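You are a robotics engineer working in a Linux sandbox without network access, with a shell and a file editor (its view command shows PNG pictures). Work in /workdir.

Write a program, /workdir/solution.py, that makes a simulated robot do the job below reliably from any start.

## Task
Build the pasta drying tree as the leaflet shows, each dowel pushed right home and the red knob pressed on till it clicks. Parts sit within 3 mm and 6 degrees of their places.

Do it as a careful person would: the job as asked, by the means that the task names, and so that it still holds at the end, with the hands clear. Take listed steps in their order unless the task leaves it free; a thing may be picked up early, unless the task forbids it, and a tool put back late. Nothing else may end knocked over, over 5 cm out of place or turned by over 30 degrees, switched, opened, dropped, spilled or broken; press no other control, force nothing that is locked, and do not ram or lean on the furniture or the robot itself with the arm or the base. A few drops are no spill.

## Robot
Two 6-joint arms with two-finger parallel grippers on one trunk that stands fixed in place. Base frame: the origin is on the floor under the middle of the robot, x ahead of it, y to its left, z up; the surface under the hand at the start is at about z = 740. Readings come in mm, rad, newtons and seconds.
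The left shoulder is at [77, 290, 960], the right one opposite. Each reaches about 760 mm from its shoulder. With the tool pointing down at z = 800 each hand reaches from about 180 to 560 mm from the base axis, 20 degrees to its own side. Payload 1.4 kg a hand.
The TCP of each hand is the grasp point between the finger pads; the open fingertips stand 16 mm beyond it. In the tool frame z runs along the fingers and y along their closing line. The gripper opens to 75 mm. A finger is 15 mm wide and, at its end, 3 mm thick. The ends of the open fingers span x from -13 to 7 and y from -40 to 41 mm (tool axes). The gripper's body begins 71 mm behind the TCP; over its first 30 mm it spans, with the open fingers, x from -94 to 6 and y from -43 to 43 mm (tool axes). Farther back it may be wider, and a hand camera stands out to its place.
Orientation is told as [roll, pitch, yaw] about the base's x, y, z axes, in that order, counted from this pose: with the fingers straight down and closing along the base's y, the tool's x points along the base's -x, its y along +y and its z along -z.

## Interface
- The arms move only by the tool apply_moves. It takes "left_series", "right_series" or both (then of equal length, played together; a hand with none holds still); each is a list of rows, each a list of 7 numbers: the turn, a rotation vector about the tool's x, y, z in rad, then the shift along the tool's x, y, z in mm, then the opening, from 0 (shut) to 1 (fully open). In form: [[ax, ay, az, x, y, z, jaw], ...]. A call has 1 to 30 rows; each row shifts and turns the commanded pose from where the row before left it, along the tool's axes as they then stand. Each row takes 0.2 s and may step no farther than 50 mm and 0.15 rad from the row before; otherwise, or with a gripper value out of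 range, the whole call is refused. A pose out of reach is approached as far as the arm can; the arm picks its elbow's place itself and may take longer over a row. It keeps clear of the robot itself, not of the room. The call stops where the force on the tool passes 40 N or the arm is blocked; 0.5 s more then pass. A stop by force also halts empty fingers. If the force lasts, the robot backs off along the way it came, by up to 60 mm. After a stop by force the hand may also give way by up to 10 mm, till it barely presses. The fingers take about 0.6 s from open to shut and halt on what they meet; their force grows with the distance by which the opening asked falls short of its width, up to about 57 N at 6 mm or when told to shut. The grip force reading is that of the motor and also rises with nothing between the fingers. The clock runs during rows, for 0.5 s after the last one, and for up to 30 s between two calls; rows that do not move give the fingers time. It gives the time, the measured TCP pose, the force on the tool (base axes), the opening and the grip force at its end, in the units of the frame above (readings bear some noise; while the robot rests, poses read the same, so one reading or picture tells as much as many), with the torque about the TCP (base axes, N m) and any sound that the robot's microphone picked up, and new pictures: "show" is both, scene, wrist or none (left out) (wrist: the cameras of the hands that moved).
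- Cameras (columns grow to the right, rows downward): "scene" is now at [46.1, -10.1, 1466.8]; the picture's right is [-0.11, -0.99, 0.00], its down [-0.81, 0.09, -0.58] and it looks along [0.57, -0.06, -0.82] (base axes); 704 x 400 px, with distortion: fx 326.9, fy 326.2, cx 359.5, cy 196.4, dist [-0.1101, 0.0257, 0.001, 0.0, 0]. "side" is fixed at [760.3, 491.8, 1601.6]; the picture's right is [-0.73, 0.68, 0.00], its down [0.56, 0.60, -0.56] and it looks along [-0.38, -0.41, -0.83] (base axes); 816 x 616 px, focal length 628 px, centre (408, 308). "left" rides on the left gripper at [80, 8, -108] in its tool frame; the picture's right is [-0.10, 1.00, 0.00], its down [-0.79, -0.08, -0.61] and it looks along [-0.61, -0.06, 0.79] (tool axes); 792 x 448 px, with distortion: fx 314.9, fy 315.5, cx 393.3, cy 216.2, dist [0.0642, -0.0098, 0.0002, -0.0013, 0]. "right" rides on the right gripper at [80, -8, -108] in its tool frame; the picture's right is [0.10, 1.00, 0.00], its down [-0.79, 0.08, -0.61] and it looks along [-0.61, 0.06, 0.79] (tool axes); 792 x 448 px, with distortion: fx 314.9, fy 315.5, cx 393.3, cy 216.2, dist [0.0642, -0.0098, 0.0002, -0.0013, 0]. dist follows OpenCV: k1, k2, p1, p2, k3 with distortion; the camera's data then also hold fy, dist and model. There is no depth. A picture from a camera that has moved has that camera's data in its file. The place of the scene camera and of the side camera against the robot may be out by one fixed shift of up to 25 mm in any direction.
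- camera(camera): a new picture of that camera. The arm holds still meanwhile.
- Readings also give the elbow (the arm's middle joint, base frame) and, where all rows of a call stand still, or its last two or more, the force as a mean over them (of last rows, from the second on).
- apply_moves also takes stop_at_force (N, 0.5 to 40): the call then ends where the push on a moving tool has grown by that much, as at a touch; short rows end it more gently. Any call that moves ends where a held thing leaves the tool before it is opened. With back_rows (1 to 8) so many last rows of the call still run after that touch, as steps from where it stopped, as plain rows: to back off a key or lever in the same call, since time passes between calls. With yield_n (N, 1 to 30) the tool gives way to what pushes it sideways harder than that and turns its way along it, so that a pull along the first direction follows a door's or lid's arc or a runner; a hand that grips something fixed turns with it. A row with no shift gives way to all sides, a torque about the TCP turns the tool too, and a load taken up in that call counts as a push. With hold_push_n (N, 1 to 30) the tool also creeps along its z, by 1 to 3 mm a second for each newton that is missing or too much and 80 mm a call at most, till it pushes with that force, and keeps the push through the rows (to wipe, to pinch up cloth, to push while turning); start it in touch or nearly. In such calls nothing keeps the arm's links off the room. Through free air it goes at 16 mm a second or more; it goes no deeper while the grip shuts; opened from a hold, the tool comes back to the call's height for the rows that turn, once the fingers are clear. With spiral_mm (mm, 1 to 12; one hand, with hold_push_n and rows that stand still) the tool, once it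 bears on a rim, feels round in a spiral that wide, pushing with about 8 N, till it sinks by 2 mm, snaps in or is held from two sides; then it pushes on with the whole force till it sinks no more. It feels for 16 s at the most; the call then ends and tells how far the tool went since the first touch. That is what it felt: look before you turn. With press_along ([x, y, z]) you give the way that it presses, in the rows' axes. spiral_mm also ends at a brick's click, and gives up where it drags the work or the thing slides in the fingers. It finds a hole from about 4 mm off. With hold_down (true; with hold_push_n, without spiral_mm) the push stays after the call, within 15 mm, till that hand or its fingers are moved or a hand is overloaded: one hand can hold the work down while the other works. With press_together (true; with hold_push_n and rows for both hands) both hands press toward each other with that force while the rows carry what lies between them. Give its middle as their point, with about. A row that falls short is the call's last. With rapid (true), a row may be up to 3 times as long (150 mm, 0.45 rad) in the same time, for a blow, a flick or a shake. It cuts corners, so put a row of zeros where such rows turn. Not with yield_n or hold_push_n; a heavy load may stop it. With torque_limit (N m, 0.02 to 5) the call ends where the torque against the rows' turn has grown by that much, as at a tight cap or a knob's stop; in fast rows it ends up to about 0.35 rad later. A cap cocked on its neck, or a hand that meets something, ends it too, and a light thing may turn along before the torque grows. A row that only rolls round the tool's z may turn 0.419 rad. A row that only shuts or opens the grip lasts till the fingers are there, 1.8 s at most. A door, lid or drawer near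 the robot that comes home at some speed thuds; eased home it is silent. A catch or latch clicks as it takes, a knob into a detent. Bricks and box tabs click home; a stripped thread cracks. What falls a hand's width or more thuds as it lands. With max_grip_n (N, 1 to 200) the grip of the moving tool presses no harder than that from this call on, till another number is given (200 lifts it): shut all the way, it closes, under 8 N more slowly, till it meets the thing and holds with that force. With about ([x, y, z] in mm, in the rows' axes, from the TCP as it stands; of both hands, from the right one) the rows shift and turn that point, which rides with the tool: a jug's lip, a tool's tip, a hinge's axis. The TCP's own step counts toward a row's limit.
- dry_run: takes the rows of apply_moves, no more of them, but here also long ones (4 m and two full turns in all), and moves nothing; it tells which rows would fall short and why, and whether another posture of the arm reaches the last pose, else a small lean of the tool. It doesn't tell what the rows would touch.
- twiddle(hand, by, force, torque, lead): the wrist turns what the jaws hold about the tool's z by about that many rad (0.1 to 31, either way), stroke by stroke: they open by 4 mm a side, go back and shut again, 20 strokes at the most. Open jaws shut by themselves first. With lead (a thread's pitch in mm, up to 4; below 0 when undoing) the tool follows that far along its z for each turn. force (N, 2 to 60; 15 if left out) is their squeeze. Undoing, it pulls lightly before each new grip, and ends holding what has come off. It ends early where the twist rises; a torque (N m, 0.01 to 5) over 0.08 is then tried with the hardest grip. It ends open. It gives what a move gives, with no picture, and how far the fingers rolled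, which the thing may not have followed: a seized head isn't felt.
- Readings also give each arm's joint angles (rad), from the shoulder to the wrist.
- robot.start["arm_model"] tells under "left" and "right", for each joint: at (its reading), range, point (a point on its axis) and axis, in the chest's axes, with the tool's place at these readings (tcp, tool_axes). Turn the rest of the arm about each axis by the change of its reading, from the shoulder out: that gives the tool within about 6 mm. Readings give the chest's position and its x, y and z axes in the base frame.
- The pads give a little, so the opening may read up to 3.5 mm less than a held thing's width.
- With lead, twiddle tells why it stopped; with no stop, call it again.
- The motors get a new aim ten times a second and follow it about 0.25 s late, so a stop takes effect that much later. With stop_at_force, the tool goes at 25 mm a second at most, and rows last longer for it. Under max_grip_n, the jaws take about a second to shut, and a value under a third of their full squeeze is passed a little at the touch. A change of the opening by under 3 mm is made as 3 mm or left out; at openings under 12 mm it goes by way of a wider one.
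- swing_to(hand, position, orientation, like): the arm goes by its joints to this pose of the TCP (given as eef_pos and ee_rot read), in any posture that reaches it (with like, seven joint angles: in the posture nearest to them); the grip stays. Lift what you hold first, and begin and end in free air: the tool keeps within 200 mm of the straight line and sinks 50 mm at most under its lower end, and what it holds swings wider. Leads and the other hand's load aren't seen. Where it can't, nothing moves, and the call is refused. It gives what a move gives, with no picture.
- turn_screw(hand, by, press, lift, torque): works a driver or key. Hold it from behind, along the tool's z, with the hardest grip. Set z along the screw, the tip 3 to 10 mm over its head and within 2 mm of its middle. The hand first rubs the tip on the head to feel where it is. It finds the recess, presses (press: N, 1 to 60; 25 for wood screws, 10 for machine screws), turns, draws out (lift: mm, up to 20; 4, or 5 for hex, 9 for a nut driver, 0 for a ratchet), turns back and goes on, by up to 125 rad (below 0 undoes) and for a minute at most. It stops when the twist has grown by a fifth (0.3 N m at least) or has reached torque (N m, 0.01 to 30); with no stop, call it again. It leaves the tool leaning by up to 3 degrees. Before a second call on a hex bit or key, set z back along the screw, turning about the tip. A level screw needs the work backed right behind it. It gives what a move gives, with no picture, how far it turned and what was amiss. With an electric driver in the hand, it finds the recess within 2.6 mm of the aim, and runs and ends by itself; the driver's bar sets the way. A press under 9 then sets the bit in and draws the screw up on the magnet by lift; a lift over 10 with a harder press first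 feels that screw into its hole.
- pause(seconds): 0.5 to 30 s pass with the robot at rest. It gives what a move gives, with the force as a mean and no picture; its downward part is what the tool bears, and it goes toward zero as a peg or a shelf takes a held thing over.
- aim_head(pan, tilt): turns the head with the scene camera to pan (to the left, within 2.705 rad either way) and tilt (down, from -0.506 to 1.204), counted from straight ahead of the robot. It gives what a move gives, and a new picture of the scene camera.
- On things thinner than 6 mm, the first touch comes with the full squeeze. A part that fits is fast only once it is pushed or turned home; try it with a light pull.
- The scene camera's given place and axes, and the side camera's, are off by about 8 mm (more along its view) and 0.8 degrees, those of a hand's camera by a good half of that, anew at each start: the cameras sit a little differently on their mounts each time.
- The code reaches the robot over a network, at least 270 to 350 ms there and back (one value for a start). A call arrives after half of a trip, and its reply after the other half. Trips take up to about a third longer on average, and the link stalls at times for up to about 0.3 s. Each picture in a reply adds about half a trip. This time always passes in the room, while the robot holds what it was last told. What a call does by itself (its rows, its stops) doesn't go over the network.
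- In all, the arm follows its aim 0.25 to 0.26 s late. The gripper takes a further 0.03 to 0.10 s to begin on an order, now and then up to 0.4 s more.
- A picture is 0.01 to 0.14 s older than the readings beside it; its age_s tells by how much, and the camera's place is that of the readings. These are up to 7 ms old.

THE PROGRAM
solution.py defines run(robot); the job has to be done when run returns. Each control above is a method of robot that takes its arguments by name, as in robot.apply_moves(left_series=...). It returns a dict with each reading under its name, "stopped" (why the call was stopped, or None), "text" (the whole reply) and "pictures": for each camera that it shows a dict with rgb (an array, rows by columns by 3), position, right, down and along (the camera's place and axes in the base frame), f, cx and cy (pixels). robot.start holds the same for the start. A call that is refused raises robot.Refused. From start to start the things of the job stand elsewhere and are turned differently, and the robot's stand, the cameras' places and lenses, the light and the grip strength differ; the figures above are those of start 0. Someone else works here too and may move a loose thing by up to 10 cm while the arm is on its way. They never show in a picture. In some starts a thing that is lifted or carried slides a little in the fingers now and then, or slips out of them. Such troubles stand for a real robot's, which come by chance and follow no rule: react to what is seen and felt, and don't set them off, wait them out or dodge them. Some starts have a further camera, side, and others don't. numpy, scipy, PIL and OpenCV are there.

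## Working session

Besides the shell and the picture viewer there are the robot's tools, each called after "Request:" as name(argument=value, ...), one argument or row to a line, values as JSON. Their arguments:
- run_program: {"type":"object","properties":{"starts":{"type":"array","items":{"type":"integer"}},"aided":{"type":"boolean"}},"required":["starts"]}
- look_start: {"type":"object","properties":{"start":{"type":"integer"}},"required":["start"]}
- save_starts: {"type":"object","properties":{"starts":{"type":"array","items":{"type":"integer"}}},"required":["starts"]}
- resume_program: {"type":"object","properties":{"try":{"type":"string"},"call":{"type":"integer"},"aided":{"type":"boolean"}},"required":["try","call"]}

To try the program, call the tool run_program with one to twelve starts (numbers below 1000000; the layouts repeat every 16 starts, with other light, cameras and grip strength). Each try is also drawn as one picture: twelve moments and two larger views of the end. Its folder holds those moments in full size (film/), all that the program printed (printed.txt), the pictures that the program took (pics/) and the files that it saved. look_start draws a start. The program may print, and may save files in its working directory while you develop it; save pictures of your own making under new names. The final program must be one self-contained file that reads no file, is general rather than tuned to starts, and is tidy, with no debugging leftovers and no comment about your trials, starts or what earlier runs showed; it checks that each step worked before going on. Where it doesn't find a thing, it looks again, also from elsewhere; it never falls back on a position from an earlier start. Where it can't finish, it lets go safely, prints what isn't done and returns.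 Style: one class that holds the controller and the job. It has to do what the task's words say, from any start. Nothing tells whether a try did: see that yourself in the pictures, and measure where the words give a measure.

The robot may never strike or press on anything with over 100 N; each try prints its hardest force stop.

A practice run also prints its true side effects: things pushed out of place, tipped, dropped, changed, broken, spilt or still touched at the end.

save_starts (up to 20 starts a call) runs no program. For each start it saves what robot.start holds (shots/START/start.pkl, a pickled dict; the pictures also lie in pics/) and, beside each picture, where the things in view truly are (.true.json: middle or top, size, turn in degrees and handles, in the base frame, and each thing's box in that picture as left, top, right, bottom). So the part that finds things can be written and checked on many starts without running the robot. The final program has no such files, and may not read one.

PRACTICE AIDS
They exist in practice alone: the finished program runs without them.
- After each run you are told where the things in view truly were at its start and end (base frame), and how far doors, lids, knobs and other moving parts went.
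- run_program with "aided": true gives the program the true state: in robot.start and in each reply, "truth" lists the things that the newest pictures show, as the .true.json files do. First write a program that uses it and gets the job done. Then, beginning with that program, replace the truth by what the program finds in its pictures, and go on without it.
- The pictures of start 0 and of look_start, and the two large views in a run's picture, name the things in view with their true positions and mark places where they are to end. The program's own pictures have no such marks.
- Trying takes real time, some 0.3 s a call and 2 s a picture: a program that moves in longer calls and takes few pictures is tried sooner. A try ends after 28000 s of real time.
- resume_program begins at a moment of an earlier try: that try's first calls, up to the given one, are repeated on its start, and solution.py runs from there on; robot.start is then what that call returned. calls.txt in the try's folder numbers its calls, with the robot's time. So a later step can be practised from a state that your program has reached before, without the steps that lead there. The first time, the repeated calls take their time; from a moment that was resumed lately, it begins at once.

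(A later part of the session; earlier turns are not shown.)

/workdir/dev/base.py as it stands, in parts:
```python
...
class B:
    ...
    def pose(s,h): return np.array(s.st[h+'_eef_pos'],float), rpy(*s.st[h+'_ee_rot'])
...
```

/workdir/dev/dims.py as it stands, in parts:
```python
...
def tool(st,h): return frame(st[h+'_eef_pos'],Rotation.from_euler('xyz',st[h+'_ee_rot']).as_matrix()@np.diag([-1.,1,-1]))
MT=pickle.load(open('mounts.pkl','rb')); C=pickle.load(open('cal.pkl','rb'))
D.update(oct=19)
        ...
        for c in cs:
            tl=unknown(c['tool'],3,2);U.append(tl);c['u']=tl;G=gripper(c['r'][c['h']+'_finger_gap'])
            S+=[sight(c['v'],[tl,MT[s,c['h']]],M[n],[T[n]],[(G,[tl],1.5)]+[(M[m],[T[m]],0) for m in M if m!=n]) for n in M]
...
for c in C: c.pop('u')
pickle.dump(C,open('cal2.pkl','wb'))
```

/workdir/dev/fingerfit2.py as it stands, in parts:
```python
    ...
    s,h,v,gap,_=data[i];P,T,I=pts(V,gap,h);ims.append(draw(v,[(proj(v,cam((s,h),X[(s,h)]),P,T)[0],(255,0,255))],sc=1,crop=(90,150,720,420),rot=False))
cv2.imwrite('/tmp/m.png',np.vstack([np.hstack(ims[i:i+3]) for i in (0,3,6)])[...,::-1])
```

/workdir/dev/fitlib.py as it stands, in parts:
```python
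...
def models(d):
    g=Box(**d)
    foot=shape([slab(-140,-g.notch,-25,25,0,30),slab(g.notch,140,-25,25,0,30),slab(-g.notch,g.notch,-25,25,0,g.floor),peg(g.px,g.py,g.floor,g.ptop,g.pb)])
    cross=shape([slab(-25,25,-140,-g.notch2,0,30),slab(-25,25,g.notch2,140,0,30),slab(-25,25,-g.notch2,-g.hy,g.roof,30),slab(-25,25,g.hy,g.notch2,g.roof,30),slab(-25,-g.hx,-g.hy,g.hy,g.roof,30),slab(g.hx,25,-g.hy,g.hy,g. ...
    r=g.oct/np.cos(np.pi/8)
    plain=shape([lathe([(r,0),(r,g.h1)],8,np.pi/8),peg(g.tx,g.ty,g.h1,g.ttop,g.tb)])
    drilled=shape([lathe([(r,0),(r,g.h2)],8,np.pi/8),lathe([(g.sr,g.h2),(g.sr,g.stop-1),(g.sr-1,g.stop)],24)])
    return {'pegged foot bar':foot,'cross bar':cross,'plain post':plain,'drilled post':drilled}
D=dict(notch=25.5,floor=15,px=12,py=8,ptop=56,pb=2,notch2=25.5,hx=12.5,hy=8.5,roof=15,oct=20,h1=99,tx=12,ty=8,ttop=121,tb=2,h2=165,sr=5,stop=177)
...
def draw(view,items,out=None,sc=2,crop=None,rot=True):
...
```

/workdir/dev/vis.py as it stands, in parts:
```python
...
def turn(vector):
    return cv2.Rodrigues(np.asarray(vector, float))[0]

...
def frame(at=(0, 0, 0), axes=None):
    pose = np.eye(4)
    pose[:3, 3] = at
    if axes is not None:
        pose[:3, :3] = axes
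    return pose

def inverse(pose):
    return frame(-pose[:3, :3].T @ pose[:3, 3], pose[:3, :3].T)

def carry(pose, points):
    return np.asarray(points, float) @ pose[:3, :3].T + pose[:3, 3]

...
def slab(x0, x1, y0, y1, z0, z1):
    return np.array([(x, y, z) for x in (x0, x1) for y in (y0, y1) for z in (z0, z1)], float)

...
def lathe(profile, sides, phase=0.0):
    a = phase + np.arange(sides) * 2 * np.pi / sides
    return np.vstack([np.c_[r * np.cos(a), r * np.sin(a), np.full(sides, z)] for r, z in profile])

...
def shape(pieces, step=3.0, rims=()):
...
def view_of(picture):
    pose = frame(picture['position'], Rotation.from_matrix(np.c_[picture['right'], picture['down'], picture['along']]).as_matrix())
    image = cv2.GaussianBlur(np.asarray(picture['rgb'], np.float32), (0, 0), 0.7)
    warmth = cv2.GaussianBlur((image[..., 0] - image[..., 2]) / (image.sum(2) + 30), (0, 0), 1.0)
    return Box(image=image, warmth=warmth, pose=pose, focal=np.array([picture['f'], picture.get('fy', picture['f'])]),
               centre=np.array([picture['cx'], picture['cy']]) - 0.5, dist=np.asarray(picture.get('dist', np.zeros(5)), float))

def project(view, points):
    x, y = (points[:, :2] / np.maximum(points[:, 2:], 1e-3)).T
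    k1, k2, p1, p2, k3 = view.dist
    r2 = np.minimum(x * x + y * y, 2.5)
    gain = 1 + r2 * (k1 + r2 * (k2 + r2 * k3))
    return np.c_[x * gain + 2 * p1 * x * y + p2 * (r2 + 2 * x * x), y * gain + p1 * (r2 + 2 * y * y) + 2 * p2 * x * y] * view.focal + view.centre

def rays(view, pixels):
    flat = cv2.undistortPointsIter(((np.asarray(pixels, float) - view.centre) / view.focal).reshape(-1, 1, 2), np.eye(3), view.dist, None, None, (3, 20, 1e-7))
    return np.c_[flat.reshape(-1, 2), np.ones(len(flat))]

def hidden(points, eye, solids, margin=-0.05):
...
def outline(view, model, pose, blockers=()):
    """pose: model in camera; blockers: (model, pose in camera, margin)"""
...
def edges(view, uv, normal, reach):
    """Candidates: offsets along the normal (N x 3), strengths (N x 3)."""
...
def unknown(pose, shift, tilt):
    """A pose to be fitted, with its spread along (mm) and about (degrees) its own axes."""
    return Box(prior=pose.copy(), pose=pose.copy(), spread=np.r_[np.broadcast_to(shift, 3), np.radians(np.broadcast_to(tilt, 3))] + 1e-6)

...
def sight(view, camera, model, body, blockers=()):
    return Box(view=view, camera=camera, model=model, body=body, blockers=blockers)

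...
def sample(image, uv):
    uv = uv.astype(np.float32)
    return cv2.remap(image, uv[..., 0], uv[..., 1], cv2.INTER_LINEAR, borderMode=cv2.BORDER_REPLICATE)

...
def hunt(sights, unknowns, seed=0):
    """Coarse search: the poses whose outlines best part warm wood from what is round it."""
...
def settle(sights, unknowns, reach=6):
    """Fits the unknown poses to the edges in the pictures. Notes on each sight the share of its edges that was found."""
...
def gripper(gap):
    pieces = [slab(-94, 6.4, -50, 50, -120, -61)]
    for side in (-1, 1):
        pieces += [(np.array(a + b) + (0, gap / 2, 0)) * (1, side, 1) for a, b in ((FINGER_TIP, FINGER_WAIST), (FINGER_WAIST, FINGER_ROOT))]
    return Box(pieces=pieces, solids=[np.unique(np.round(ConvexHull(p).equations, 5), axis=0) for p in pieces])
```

```bash
cd /workdir/dev; cat > t.py <<'E'
from fitlib import *
MT=pickle.load(open('mounts.pkl','rb')); C=pickle.load(open('cal2.pkl','rb'))
D.update(oct=20); M=models(D); m=M['drilled post']
rows=[]
for s in (0,2,7,10,12):
    sc=3; W=int(16.57*sc); tex=np.zeros((165*sc,8*W,3),np.float32); best=np.zeros(tex.shape[:2])
    for c in C:
        if c['s']!=s: continue
        P=inverse(c['tool']@MT[s,c['h']])@c['T2']['drilled post']; G=gripper(c['r'][c['h']+'_finger_gap']); eye=inverse(P)[:3,3]
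        for k in range(8):
            a=k*np.pi/4; n=np.array([np.cos(a),np.sin(a),0]); t=np.array([-n[1],n[0],0])
            u,z=np.meshgrid((np.arange(W)-(W-1)/2)/sc,165-(np.arange(165*sc)+.5)/sc)
            p=(20*n+u[...,None]*t+z[...,None]*[0,0,1]).reshape(-1,3)
            d=eye-p; q=(d@n)/np.linalg.norm(d,axis=1)**2
            if q.max()<=0: continue
            pc=carry(P,p); uv=project(c['v'],pc)
            ok=(uv[:,0]>0)&(uv[:,0]<791)&(uv[:,1]>0)&(uv[:,1]<447)&~hidden(carry(MT[s,c['h']],pc),MT[s,c['h']][:3,3],G.solids,1.5)
            q=(q*ok).reshape(u.shape); im=sample(c['v'].image,uv.reshape(*u.shape,2))
            sl=np.s_[:,k*W:(k+1)*W]; b=q>best[sl]; tex[sl][b]=im[b]; best[sl][b]=q[b]
    for z in range(0,165,20): cv2.putText(tex,str(z),(0,(165-z)*sc),0,.35,(0,255,0)); tex[(165-z)*sc-1,::6]=(0,255,0)
    rows.append(tex); rows.append(np.full((165*sc,6,3),255.))
cv2.imwrite('/tmp/m.png',np.hstack(rows)[...,::-1])
E
python3 t.py
```

```text
[ WARN:0@10.318] global loadsave.cpp:1063 imwrite_ Unsupported depth image for selected encoder is fallbacked to CV_8U.
```

View /tmp/m.png

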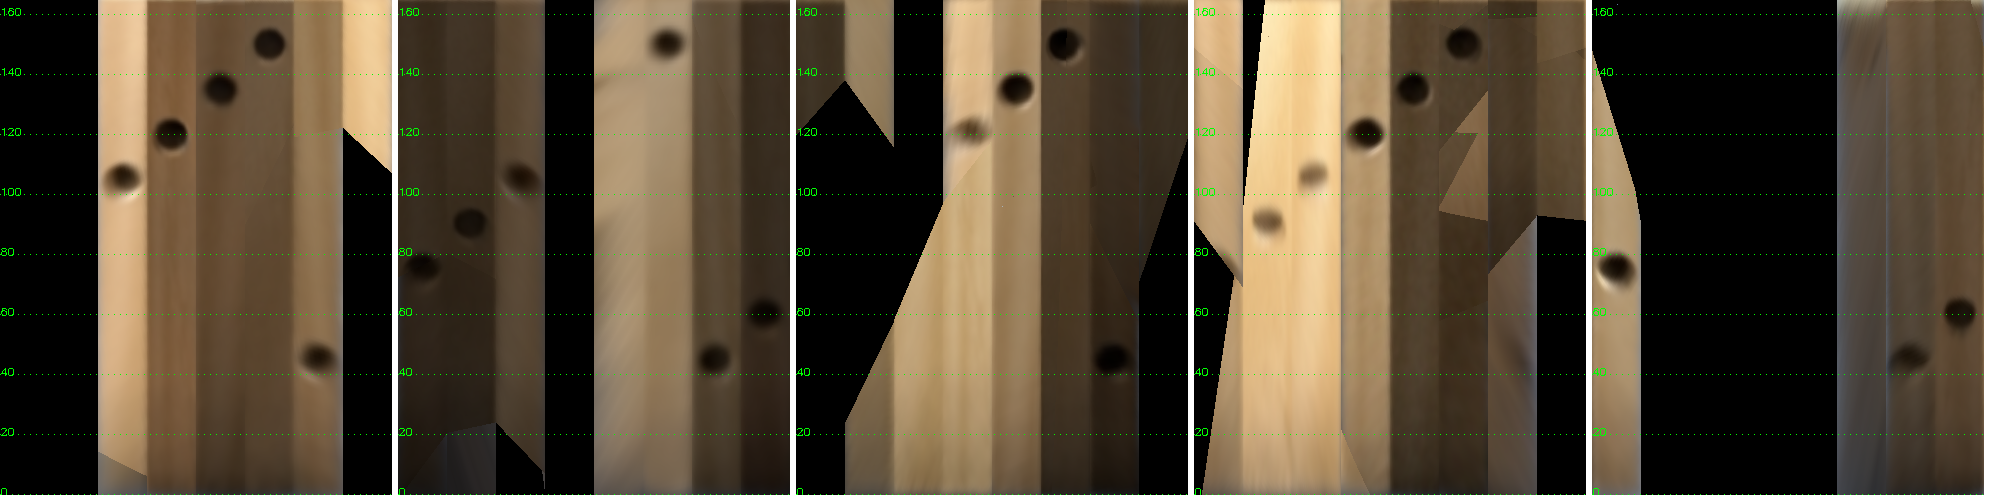

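```bash
cd /workdir/dev; cat > t.py <<'E'
from fitlib import *
MT=pickle.load(open('mounts.pkl','rb')); C=[c for c in pickle.load(open('cal2.pkl','rb')) if c['s']==12]
T=C[0]['T']
prof=[(11.5,0),(11.5,11)]
knob=shape([lathe(prof,24),lathe([(15.5*np.cos(a),21.5+15.5*np.sin(a)) for a in np.radians(np.arange(-45,90,15))],24)],step=2)
dow=shape([lathe([(4,-95),(5,-94),(5,94),(4,95)],24)])
rest=shape([slab(-72,72,-154,154,0,6),slab(-72,-60,-154,154,6,16),slab(60,72,-154,154,6,16)])
ims=[]
for i in (4,6):
    c=C[i]; cam=c['tool']@MT[12,c['h']]; k=unknown(T['top knob'],[2,2,0],0)
    S=[sight(c['v'],[cam],knob,[k])]; settle(S,[k]); print(k.pose[:3,3],S[0].share)
    u=S[0].line.uv.mean(0); ims.append(cv2.resize(draw(c['v'],[(S[0].line.uv,(0,255,0))],sc=6,crop=(u[0]-45,u[1]-45,u[0]+45,u[1]+45)),(540,540)))
c=C[2]; cam=c['tool']@MT[12,c['h']]
R=T['dowel rest']
ds=[R@frame((0,y,21),turn((0,np.pi/2,0))) for y in np.arange(-140,141,40)]
k=unknown(np.eye(4),3,1); S=[sight(c['v'],[cam,k],dow,[d],[(gripper(75),[c['tool']],2)]) for d in ds]; hunt(S,[k]);settle(S,[k]); print([round(s.share,2) for s in S])
im=draw(c['v'],[(s.line.uv,(0,255,0)) for s in S]+[(outline(c['v'],rest,inverse(cam@k.pose)@R).uv,(255,0,255))],sc=3,crop=(180,0,660,180))
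A=np.hstack(ims+[np.zeros((540,360,3),np.uint8)])
cv2.imwrite('/tmp/m.png',np.vstack([A,im])[...,::-1])
E
python3 t.py
```

```text
[ 409.   -214.48  740.  ] 0.782811211715298
[ 409.31 -214.1   740.  ] 1.0
[0.0, np.float64(0.99), np.float64(0.99), np.float64(1.0), np.float64(1.0), 0.0, np.float64(1.0), 0.0]
```

View /tmp/m.png

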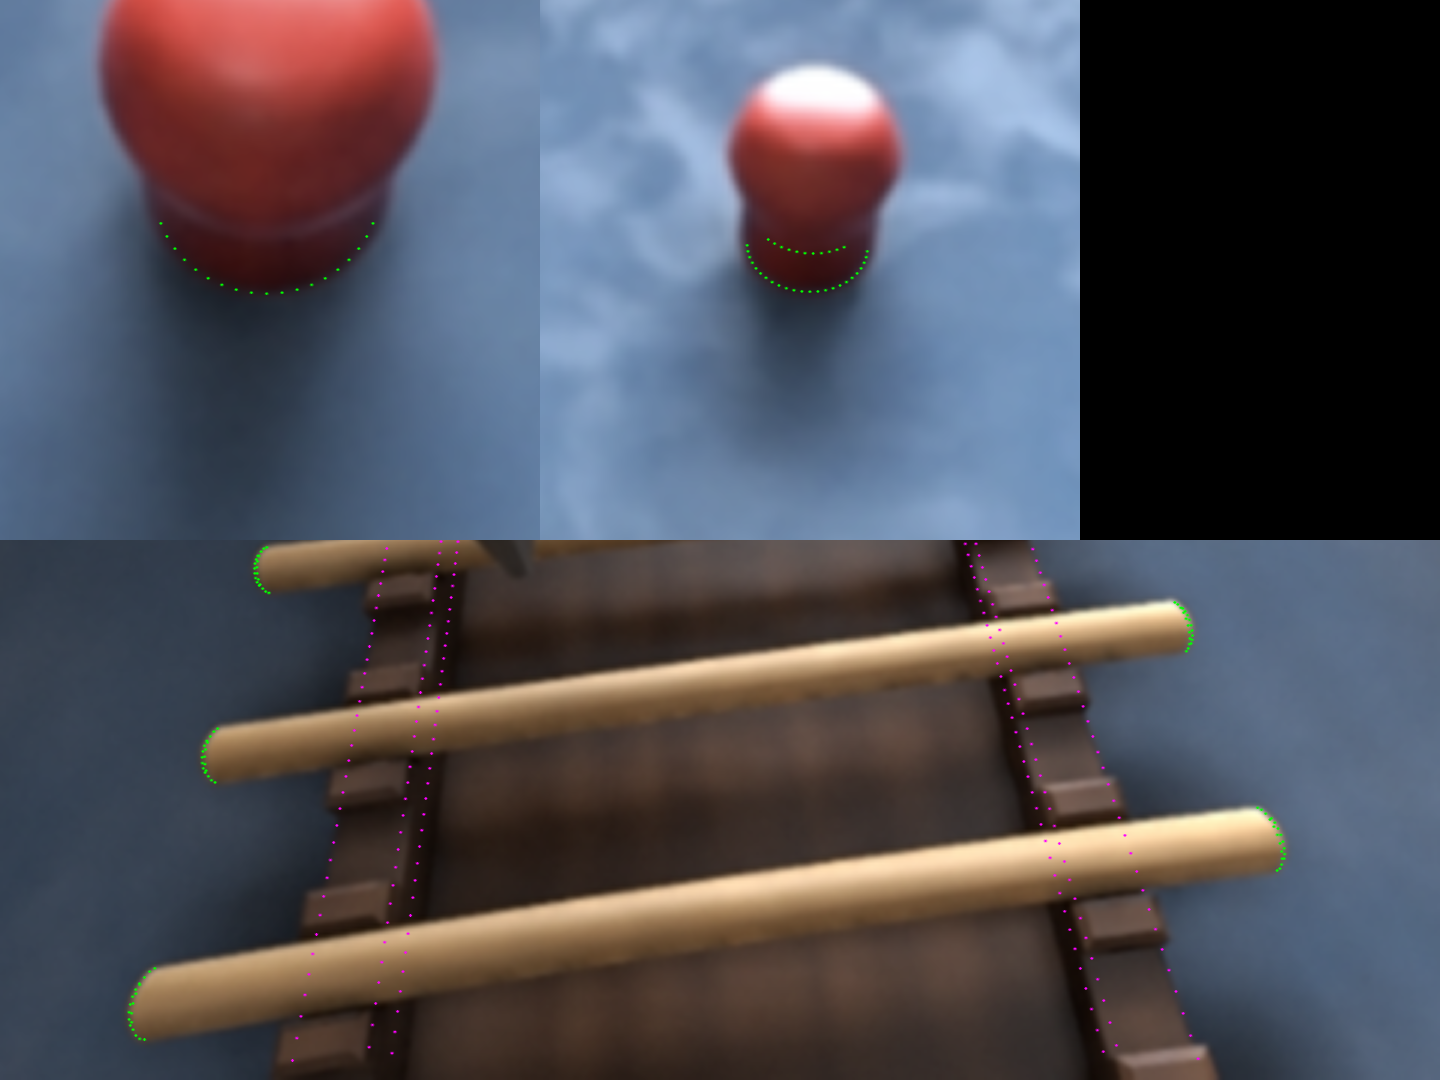

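View /workdir/shots/13/pics/000_side.png

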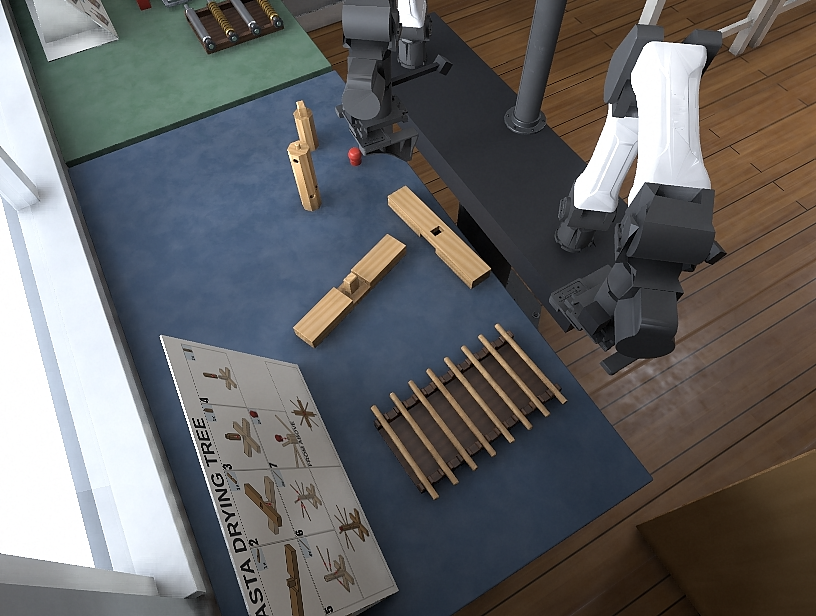

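```bash
cd /workdir
cd dev; cat > t.py <<'E'
from fitlib import *
st=pickle.load(open('/workdir/shots/13/start.pkl','rb')); v=view_of(st['pictures']['side'])
for z in (880,893):
  for u in ((560,328),(470,218),(440,16),(590,170),(525,122)):
    r=v.pose[:3,:3]@rays(v,[u])[0]; print(z,u,v.pose[:3,3]+r*(z-v.pose[2,3])/r[2])
st=pickle.load(open('/workdir/shots/1/start.pkl','rb')); v=view_of(st['pictures']['scene'])
for u in ((1246-704,243),(1293-704,350),(830-704,328),(1062-704,385)):
    r=v.pose[:3,:3]@rays(v,[u])[0]; print(u,v.pose[:3,3]+r*(893-v.pose[2,3])/r[2])
st=pickle.load(open('/workdir/shots/13/start.pkl','rb')); v=view_of(st['pictures']['side'])
for u,z in (((652,479),740),((333,70),740),((68,165),740),((398,592),740),((299,365),740),((161,336),1005)):
    r=v.pose[:3,:3]@rays(v,[u])[0]; print(u,v.pose[:3,3]+r*(z-v.pose[2,3])/r[2])
E
python3 t.py
```

```text
880 (560, 328) [179.11 431.32 880.  ]
880 (470, 218) [181.48 161.02 880.  ]
880 (440, 16) [-100.84 -407.31  880.  ]
880 (590, 170) [-92.35 177.51 880.  ]
880 (525, 122) [-61.12   1.51 880.  ]
893 (560, 328) [186.09 435.22 893.  ]
893 (470, 218) [188.42 169.31 893.  ]
893 (440, 16) [ -89.32 -389.8   893.  ]
893 (590, 170) [-80.97 185.53 893.  ]
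893 (525, 122) [-50.24  12.39 893.  ]
(542, 243) [ 105.27 -414.67  893.  ]
(589, 350) [-101.01 -411.93  893.  ]
(126, 328) [121.3  404.05 893.  ]
(358, 385) [-48.65   2.35 893.  ]
(652, 479) [147.32 696.78 740.  ]
(333, 70) [ 148.73 -532.53  740.  ]
(68, 165) [ 840.57 -531.63  740.  ]
(398, 592) [602.81 631.11 740.  ]
(299, 365) [579.08 207.95 740.  ]
(161, 336) [ 736.28  202.6  1005.  ]
```

```bash
cd /workdir; ls; ls dev runs; cat dev/vis.py
```

```text
dev
pics
runs
shots
solution.py
start0
dev:
base.py
cal.pkl
cal2.pkl
dims.py
fingerfit.py
fingerfit2.py
fitlib.py
kin.py
mont.py
mounts.pkl
t.py
vis.py

runs:
002_start1
003_start12
004_start12
005_start12
006_start0
006_start10
006_start2
006_start7
007_start4
import numpy as np, cv2
from types import SimpleNamespace as Box
from scipy.spatial import ConvexHull
from scipy.spatial.transform import Rotation

def unit(v):
    v = np.asarray(v, float)
    return v / np.maximum(np.linalg.norm(v, axis=-1, keepdims=True), 1e-12)

def turn(vector):
    return cv2.Rodrigues(np.asarray(vector, float))[0]

def turn_of(matrix):
    return Rotation.from_matrix(matrix[:3, :3]).as_rotvec()

def frame(at=(0, 0, 0), axes=None):
    pose = np.eye(4)
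    pose[:3, 3] = at
    if axes is not None:
        pose[:3, :3] = axes
    return pose

def inverse(pose):
    return frame(-pose[:3, :3].T @ pose[:3, 3], pose[:3, :3].T)

def carry(pose, points):
    return np.asarray(points, float) @ pose[:3, :3].T + pose[:3, 3]

def twist(six):
    return frame(six[:3], turn(six[3:]))

def twist_of(pose):
    return np.r_[pose[:3, 3], turn_of(pose)]

def flat(x, y, z, yaw):
    return frame((x, y, z), turn((0, 0, yaw)))

def slab(x0, x1, y0, y1, z0, z1):
    return np.array([(x, y, z) for x in (x0, x1) for y in (y0, y1) for z in (z0, z1)], float)

def peg(hx, hy, z0, z1, bevel):
    return np.vstack([slab(-hx, hx, -hy, hy, z0, z1 - bevel), slab(bevel - hx, hx - bevel, bevel - hy, hy - bevel, z1, z1)])

def lathe(profile, sides, phase=0.0):
    a = phase + np.arange(sides) * 2 * np.pi / sides
    return np.vstack([np.c_[r * np.cos(a), r * np.sin(a), np.full(sides, z)] for r, z in profile])

def within(solids, points):
    return np.any([(points @ s[:, :3].T + s[:, 3]).max(1) < 0 for s in solids], 0)

def shape(pieces, step=3.0, rims=()):
    solids, rows = [], []
    for corners in pieces:
        corners = np.unique(np.round(corners, 6), axis=0)
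        hull = ConvexHull(corners)
        solids.append(np.unique(np.round(hull.equations, 5), axis=0))
        for i, others in enumerate(hull.neighbors):
            for k, j in enumerate(others):
                n1, n2 = hull.equations[i, :3], hull.equations[j, :3]
                if j < i or n1 @ n2 > 0.9999:
                    continue
                a, b = corners[np.delete(hull.simplices[i], k)]
                count = max(1, round(np.linalg.norm(b - a) / step))
                rows += [np.r_[a + (b - a) * (m + 0.5) / count, unit(b - a), n1, n2, n1 @ n2 > 0.9] for m in range(count)]
    rows = np.array(rows)
    keep = np.ones(len(rows), bool)
    for near, far in ((slice(6, 9), slice(9, 12)), (slice(9, 12), slice(6, 9))):
        p, n1, n2 = rows[:, :3], rows[:, near].copy(), rows[:, far].copy()
        along = unit(n2 - n1 * np.sum(n1 * n2, 1, keepdims=True))
        below, above = within(solids, p + 0.05 * along - 0.02 * n1), within(solids, p + 0.05 * along + 0.02 * n1)
        keep &= ~(below & ~above)
        rows[below & above, far] = n1[below & above]
    rows = rows[keep & ~within(solids, rows[:, :3] + 0.02 * (rows[:, 6:9] + rows[:, 9:12]))]
    rows = np.vstack([rows, *rims])
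    return Box(solids=solids, pieces=pieces, points=rows[:, :3], tangents=rows[:, 3:6], n1=rows[:, 6:9], n2=rows[:, 9:12], smooth=rows[:, 12] > 0)

def view_of(picture):
    pose = frame(picture['position'], Rotation.from_matrix(np.c_[picture['right'], picture['down'], picture['along']]).as_matrix())
    image = cv2.GaussianBlur(np.asarray(picture['rgb'], np.float32), (0, 0), 0.7)
    warmth = cv2.GaussianBlur((image[..., 0] - image[..., 2]) / (image.sum(2) + 30), (0, 0), 1.0)
    return Box(image=image, warmth=warmth, pose=pose, focal=np.array([picture['f'], picture.get('fy', picture['f'])]),
               centre=np.array([picture['cx'], picture['cy']]) - 0.5, dist=np.asarray(picture.get('dist', np.zeros(5)), float))

def project(view, points):
    x, y = (points[:, :2] / np.maximum(points[:, 2:], 1e-3)).T
    k1, k2, p1, p2, k3 = view.dist
    r2 = np.minimum(x * x + y * y, 2.5)
    gain = 1 + r2 * (k1 + r2 * (k2 + r2 * k3))
    return np.c_[x * gain + 2 * p1 * x * y + p2 * (r2 + 2 * x * x), y * gain + p1 * (r2 + 2 * y * y) + 2 * p2 * x * y] * view.focal + view.centre

def rays(view, pixels):
    flat = cv2.undistortPointsIter(((np.asarray(pixels, float) - view.centre) / view.focal).reshape(-1, 1, 2), np.eye(3), view.dist, None, None, (3, 20, 1e-7))
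    return np.c_[flat.reshape(-1, 2), np.ones(len(flat))]

def hidden(points, eye, solids, margin=-0.05):
    out = np.zeros(len(points), bool)
    for s in solids:
        start = s[:, :3] @ eye + s[:, 3] - margin
        slope = (points - eye) @ s[:, :3].T
        t = -start / np.where(np.abs(slope) < 1e-9, 1e-9, slope)
        out |= np.where(slope < -1e-9, t, 0).max(1) < np.where(slope >= -1e-9, t, 1).min(1).clip(None, 1)
    return out

def outline(view, model, pose, blockers=()):
    """pose: model in camera; blockers: (model, pose in camera, margin)"""
    eye = inverse(pose)[:3, 3]
    sight = eye - model.points
    f1, f2 = np.sum(sight * model.n1, 1) > 0, np.sum(sight * model.n2, 1) > 0
    idx = np.flatnonzero(np.where(model.smooth, f1 ^ f2, f1 | f2))
    p = carry(pose, model.points[idx])
    uv = project(view, p)
    h, w = view.image.shape[:2]
    ok = (p[:, 2] > 15) & (uv[:, 0] > 4) & (uv[:, 0] < w - 5) & (uv[:, 1] > 4) & (uv[:, 1] < h - 5)
    idx, p = idx[ok], p[ok]
    ok = ~hidden(model.points[idx], eye, model.solids)
    for other, place, margin in blockers:
        back = inverse(place)
        ok &= ~hidden(carry(back, p), back[:3, 3], other.solids, margin)
    idx, p = idx[ok], p[ok]
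    uv = project(view, p)
    along = unit(project(view, p + 0.2 * model.tangents[idx] @ pose[:3, :3].T) - uv + 1e-9)
    normal = np.c_[-along[:, 1], along[:, 0]]
    out = project(view, p + 0.2 * (model.n1[idx] + model.n2[idx]) @ pose[:3, :3].T) - uv
    normal *= np.where(np.sum(out * normal, 1) < 0, -1, 1)[:, None]
    return Box(idx=idx, points=p, uv=uv, normal=normal, rim=(f1 ^ f2)[idx])

def edges(view, uv, normal, reach):
    """Candidates: offsets along the normal (N x 3), strengths (N x 3)."""
    s = np.arange(-reach - 1, reach + 1.01, 0.5)
    along = np.c_[normal[:, 1], -normal[:, 0]]
    line = 0
    for t in (-1.5, 0, 1.5):
        g = (uv[:, None] + s[None, :, None] * normal[:, None] + t * along[:, None]).astype(np.float32)
        line = line + cv2.remap(view.image, g[..., 0], g[..., 1], cv2.INTER_CUBIC, borderMode=cv2.BORDER_REPLICATE) / 3
    slope = np.linalg.norm(line[:, 2:] - line[:, :-2], axis=2)
    a, b, c = slope[:, :-2], slope[:, 1:-1], slope[:, 2:]
    peak = np.where((b > a) & (b >= c), b, 0)
    best = np.argsort(-peak, 1)[:, :3]
    place = s[2:-2] + 0.25 * (a - c) / np.minimum(a - 2 * b + c, -1e-6)
    return np.take_along_axis(place, best, 1), np.take_along_axis(peak, best, 1)

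def unknown(pose, shift, tilt):
    """A pose to be fitted, with its spread along (mm) and about (degrees) its own axes."""
    return Box(prior=pose.copy(), pose=pose.copy(), spread=np.r_[np.broadcast_to(shift, 3), np.radians(np.broadcast_to(tilt, 3))] + 1e-6)

def chain(links):
    pose = np.eye(4)
    for link in links:
        pose = pose @ getattr(link, 'pose', link)
    return pose

def sight(view, camera, model, body, blockers=()):
    return Box(view=view, camera=camera, model=model, body=body, blockers=blockers)

def trace(seen, unknowns):
    """The visible edge points of a sight and how they move in the picture with the unknowns."""
    back = inverse(chain(seen.camera))
    line = outline(seen.view, seen.model, back @ chain(seen.body), [(m, back @ chain(links), margin) for m, links, margin in seen.blockers])
    line.slopes = np.zeros((len(line.uv), 2, 6 * len(unknowns)))
    for links, sign in ((seen.camera, -1), (seen.body, 1)):
        for n, link in enumerate(links):
            for k in [k for k, u in enumerate(unknowns) if u is link]:
                own = back @ chain(links[:n + 1])
                for j in range(3):
                    for column, move in ((j, own[:3, j]), (j + 3, np.cross(own[:3, j], line.points - own[:3, 3]))):
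                        line.slopes[:, :, 6 * k + column] += sign * (project(seen.view, line.points + 1e-4 * move) - line.uv) * 1e4
    return line

def sample(image, uv):
    uv = uv.astype(np.float32)
    return cv2.remap(image, uv[..., 0], uv[..., 1], cv2.INTER_LINEAR, borderMode=cv2.BORDER_REPLICATE)

def shift_by(unknowns, step):
    for k, u in enumerate(unknowns):
        u.pose = u.pose @ twist(step[6 * k:6 * k + 6])

def hunt(sights, unknowns, seed=0):
    """Coarse search: the poses whose outlines best part warm wood from what is round it."""
    random = np.random.default_rng(seed)
    lines = [(s.view, trace(s, unknowns)) for s in sights]
    total = sum(l.rim.sum() for _, l in lines)
    if total < 10:
        return
    spread = np.concatenate([u.spread for u in unknowns])
    mean, root = np.zeros(len(spread)), np.diag(spread)
    picks = [np.flatnonzero(l.rim)[::max(1, total // 150)] for _, l in lines]
    for gap, count in ((5, 4000), (4, 1500), (3, 1000), (2.5, 800), (2, 600), (1.5, 600)):
        tries = mean + random.standard_normal((count, len(spread))) @ root.T
        score = -0.15 * np.sum((tries / spread) ** 2, 1)
        for (view, line), pick in zip(lines, picks):
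            if len(pick):
                uv = line.uv[pick] + (tries @ line.slopes[pick].reshape(-1, len(spread)).T).reshape(count, -1, 2)
                step = sample(view.warmth, uv - gap * line.normal[pick]) - sample(view.warmth, uv + gap * line.normal[pick])
                score += np.clip(step / 0.12, -1, 1).sum(1)
        best = tries[np.argsort(-score)[:max(30, 2 * len(spread))]]
        weight = np.linspace(1, 0.1, len(best)) ** 2
        mean = np.average(best, 0, weight)
        root = np.linalg.cholesky(1.5 * np.cov(best.T, aweights=weight) + 0.03 * root @ root.T)
    shift_by(unknowns, best[:5].mean(0))

def settle(sights, unknowns, reach=6):
    """Fits the unknown poses to the edges in the pictures. Notes on each sight the share of its edges that was found."""
    weight = np.concatenate([u.spread for u in unknowns]) ** -2.0
    for width in [w for w in (4, 3, 2, 1.4, 1, 0.7, 0.5, 0.5) if w <= reach / 1.5]:
        found = []
        for seen in sights:
            line = trace(seen, unknowns)
            seen.line, seen.count, seen.share = line, len(line.uv), 0.0
            if seen.count:
                offsets, strength = edges(seen.view, line.uv, line.normal, max(2, round(2 * width)))
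                gaps = np.linalg.norm(line.uv[1:] - line.uv[:-1], axis=1)
                density = np.clip(np.r_[gaps, 3] / 3, 0.2, 1)
                found.append((seen, np.einsum('nij,ni->nj', line.slopes, line.normal), offsets, np.clip(strength / 14 - 0.15, 0, 1) * (0.7 + 0.3 * strength / (strength.max(1, keepdims=True) + 1e-6)), density))
        stray = np.concatenate([twist_of(inverse(u.prior) @ u.pose) for u in unknowns])
        step = np.zeros(len(weight))
        for _ in range(4):
            normal, right = np.diag(weight), -weight * stray
            for seen, slopes, offsets, trust, density in found:
                miss = offsets - (slopes @ step)[:, None]
                fit = trust / (1 + (miss / (1.5 * width)) ** 2) ** 2
                best = np.argmax(fit, 1)[:, None]
                offset, miss, fit, trusted = (np.take_along_axis(a, best, 1)[:, 0] for a in (offsets, miss, fit, trust))
                w = fit * density / max(1.0, width) ** 2
                normal = normal + slopes.T @ (slopes * w[:, None])
                right = right + slopes.T @ (w * offset)
                seen.miss, seen.hit = miss, (np.abs(miss) < 1) & (trusted > 0.15)
                seen.share = np.average(seen.hit, weights=density * np.where(seen.line.rim, 1, 0.3))
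            step = np.linalg.solve(normal, right)
        shift_by(unknowns, step)
    doubt = np.linalg.inv(normal)
    for k, u in enumerate(unknowns):
        u.doubt = np.sqrt(np.diag(doubt))[6 * k:6 * k + 6]

FINGER_TIP = [(6.3, -0.9, 17), (6.3, 2.3, 17), (-3, -0.6, 17), (-3, 2.3, 17)]
FINGER_WAIST = [(6.3, 0.9, -13), (6.3, 7.5, -13), (-30, 0.8, -13), (-30, 7.5, -13)]
FINGER_ROOT = [(6.4, 3.7, -62), (6.4, 24, -52), (6.4, 24, -62), (-75, 3.7, -62), (-75, 24, -62)]

def gripper(gap):
    pieces = [slab(-94, 6.4, -50, 50, -120, -61)]
    for side in (-1, 1):
        pieces += [(np.array(a + b) + (0, gap / 2, 0)) * (1, side, 1) for a, b in ((FINGER_TIP, FINGER_WAIST), (FINGER_WAIST, FINGER_ROOT))]
    return Box(pieces=pieces, solids=[np.unique(np.round(ConvexHull(p).equations, 5), axis=0) for p in pieces])
```

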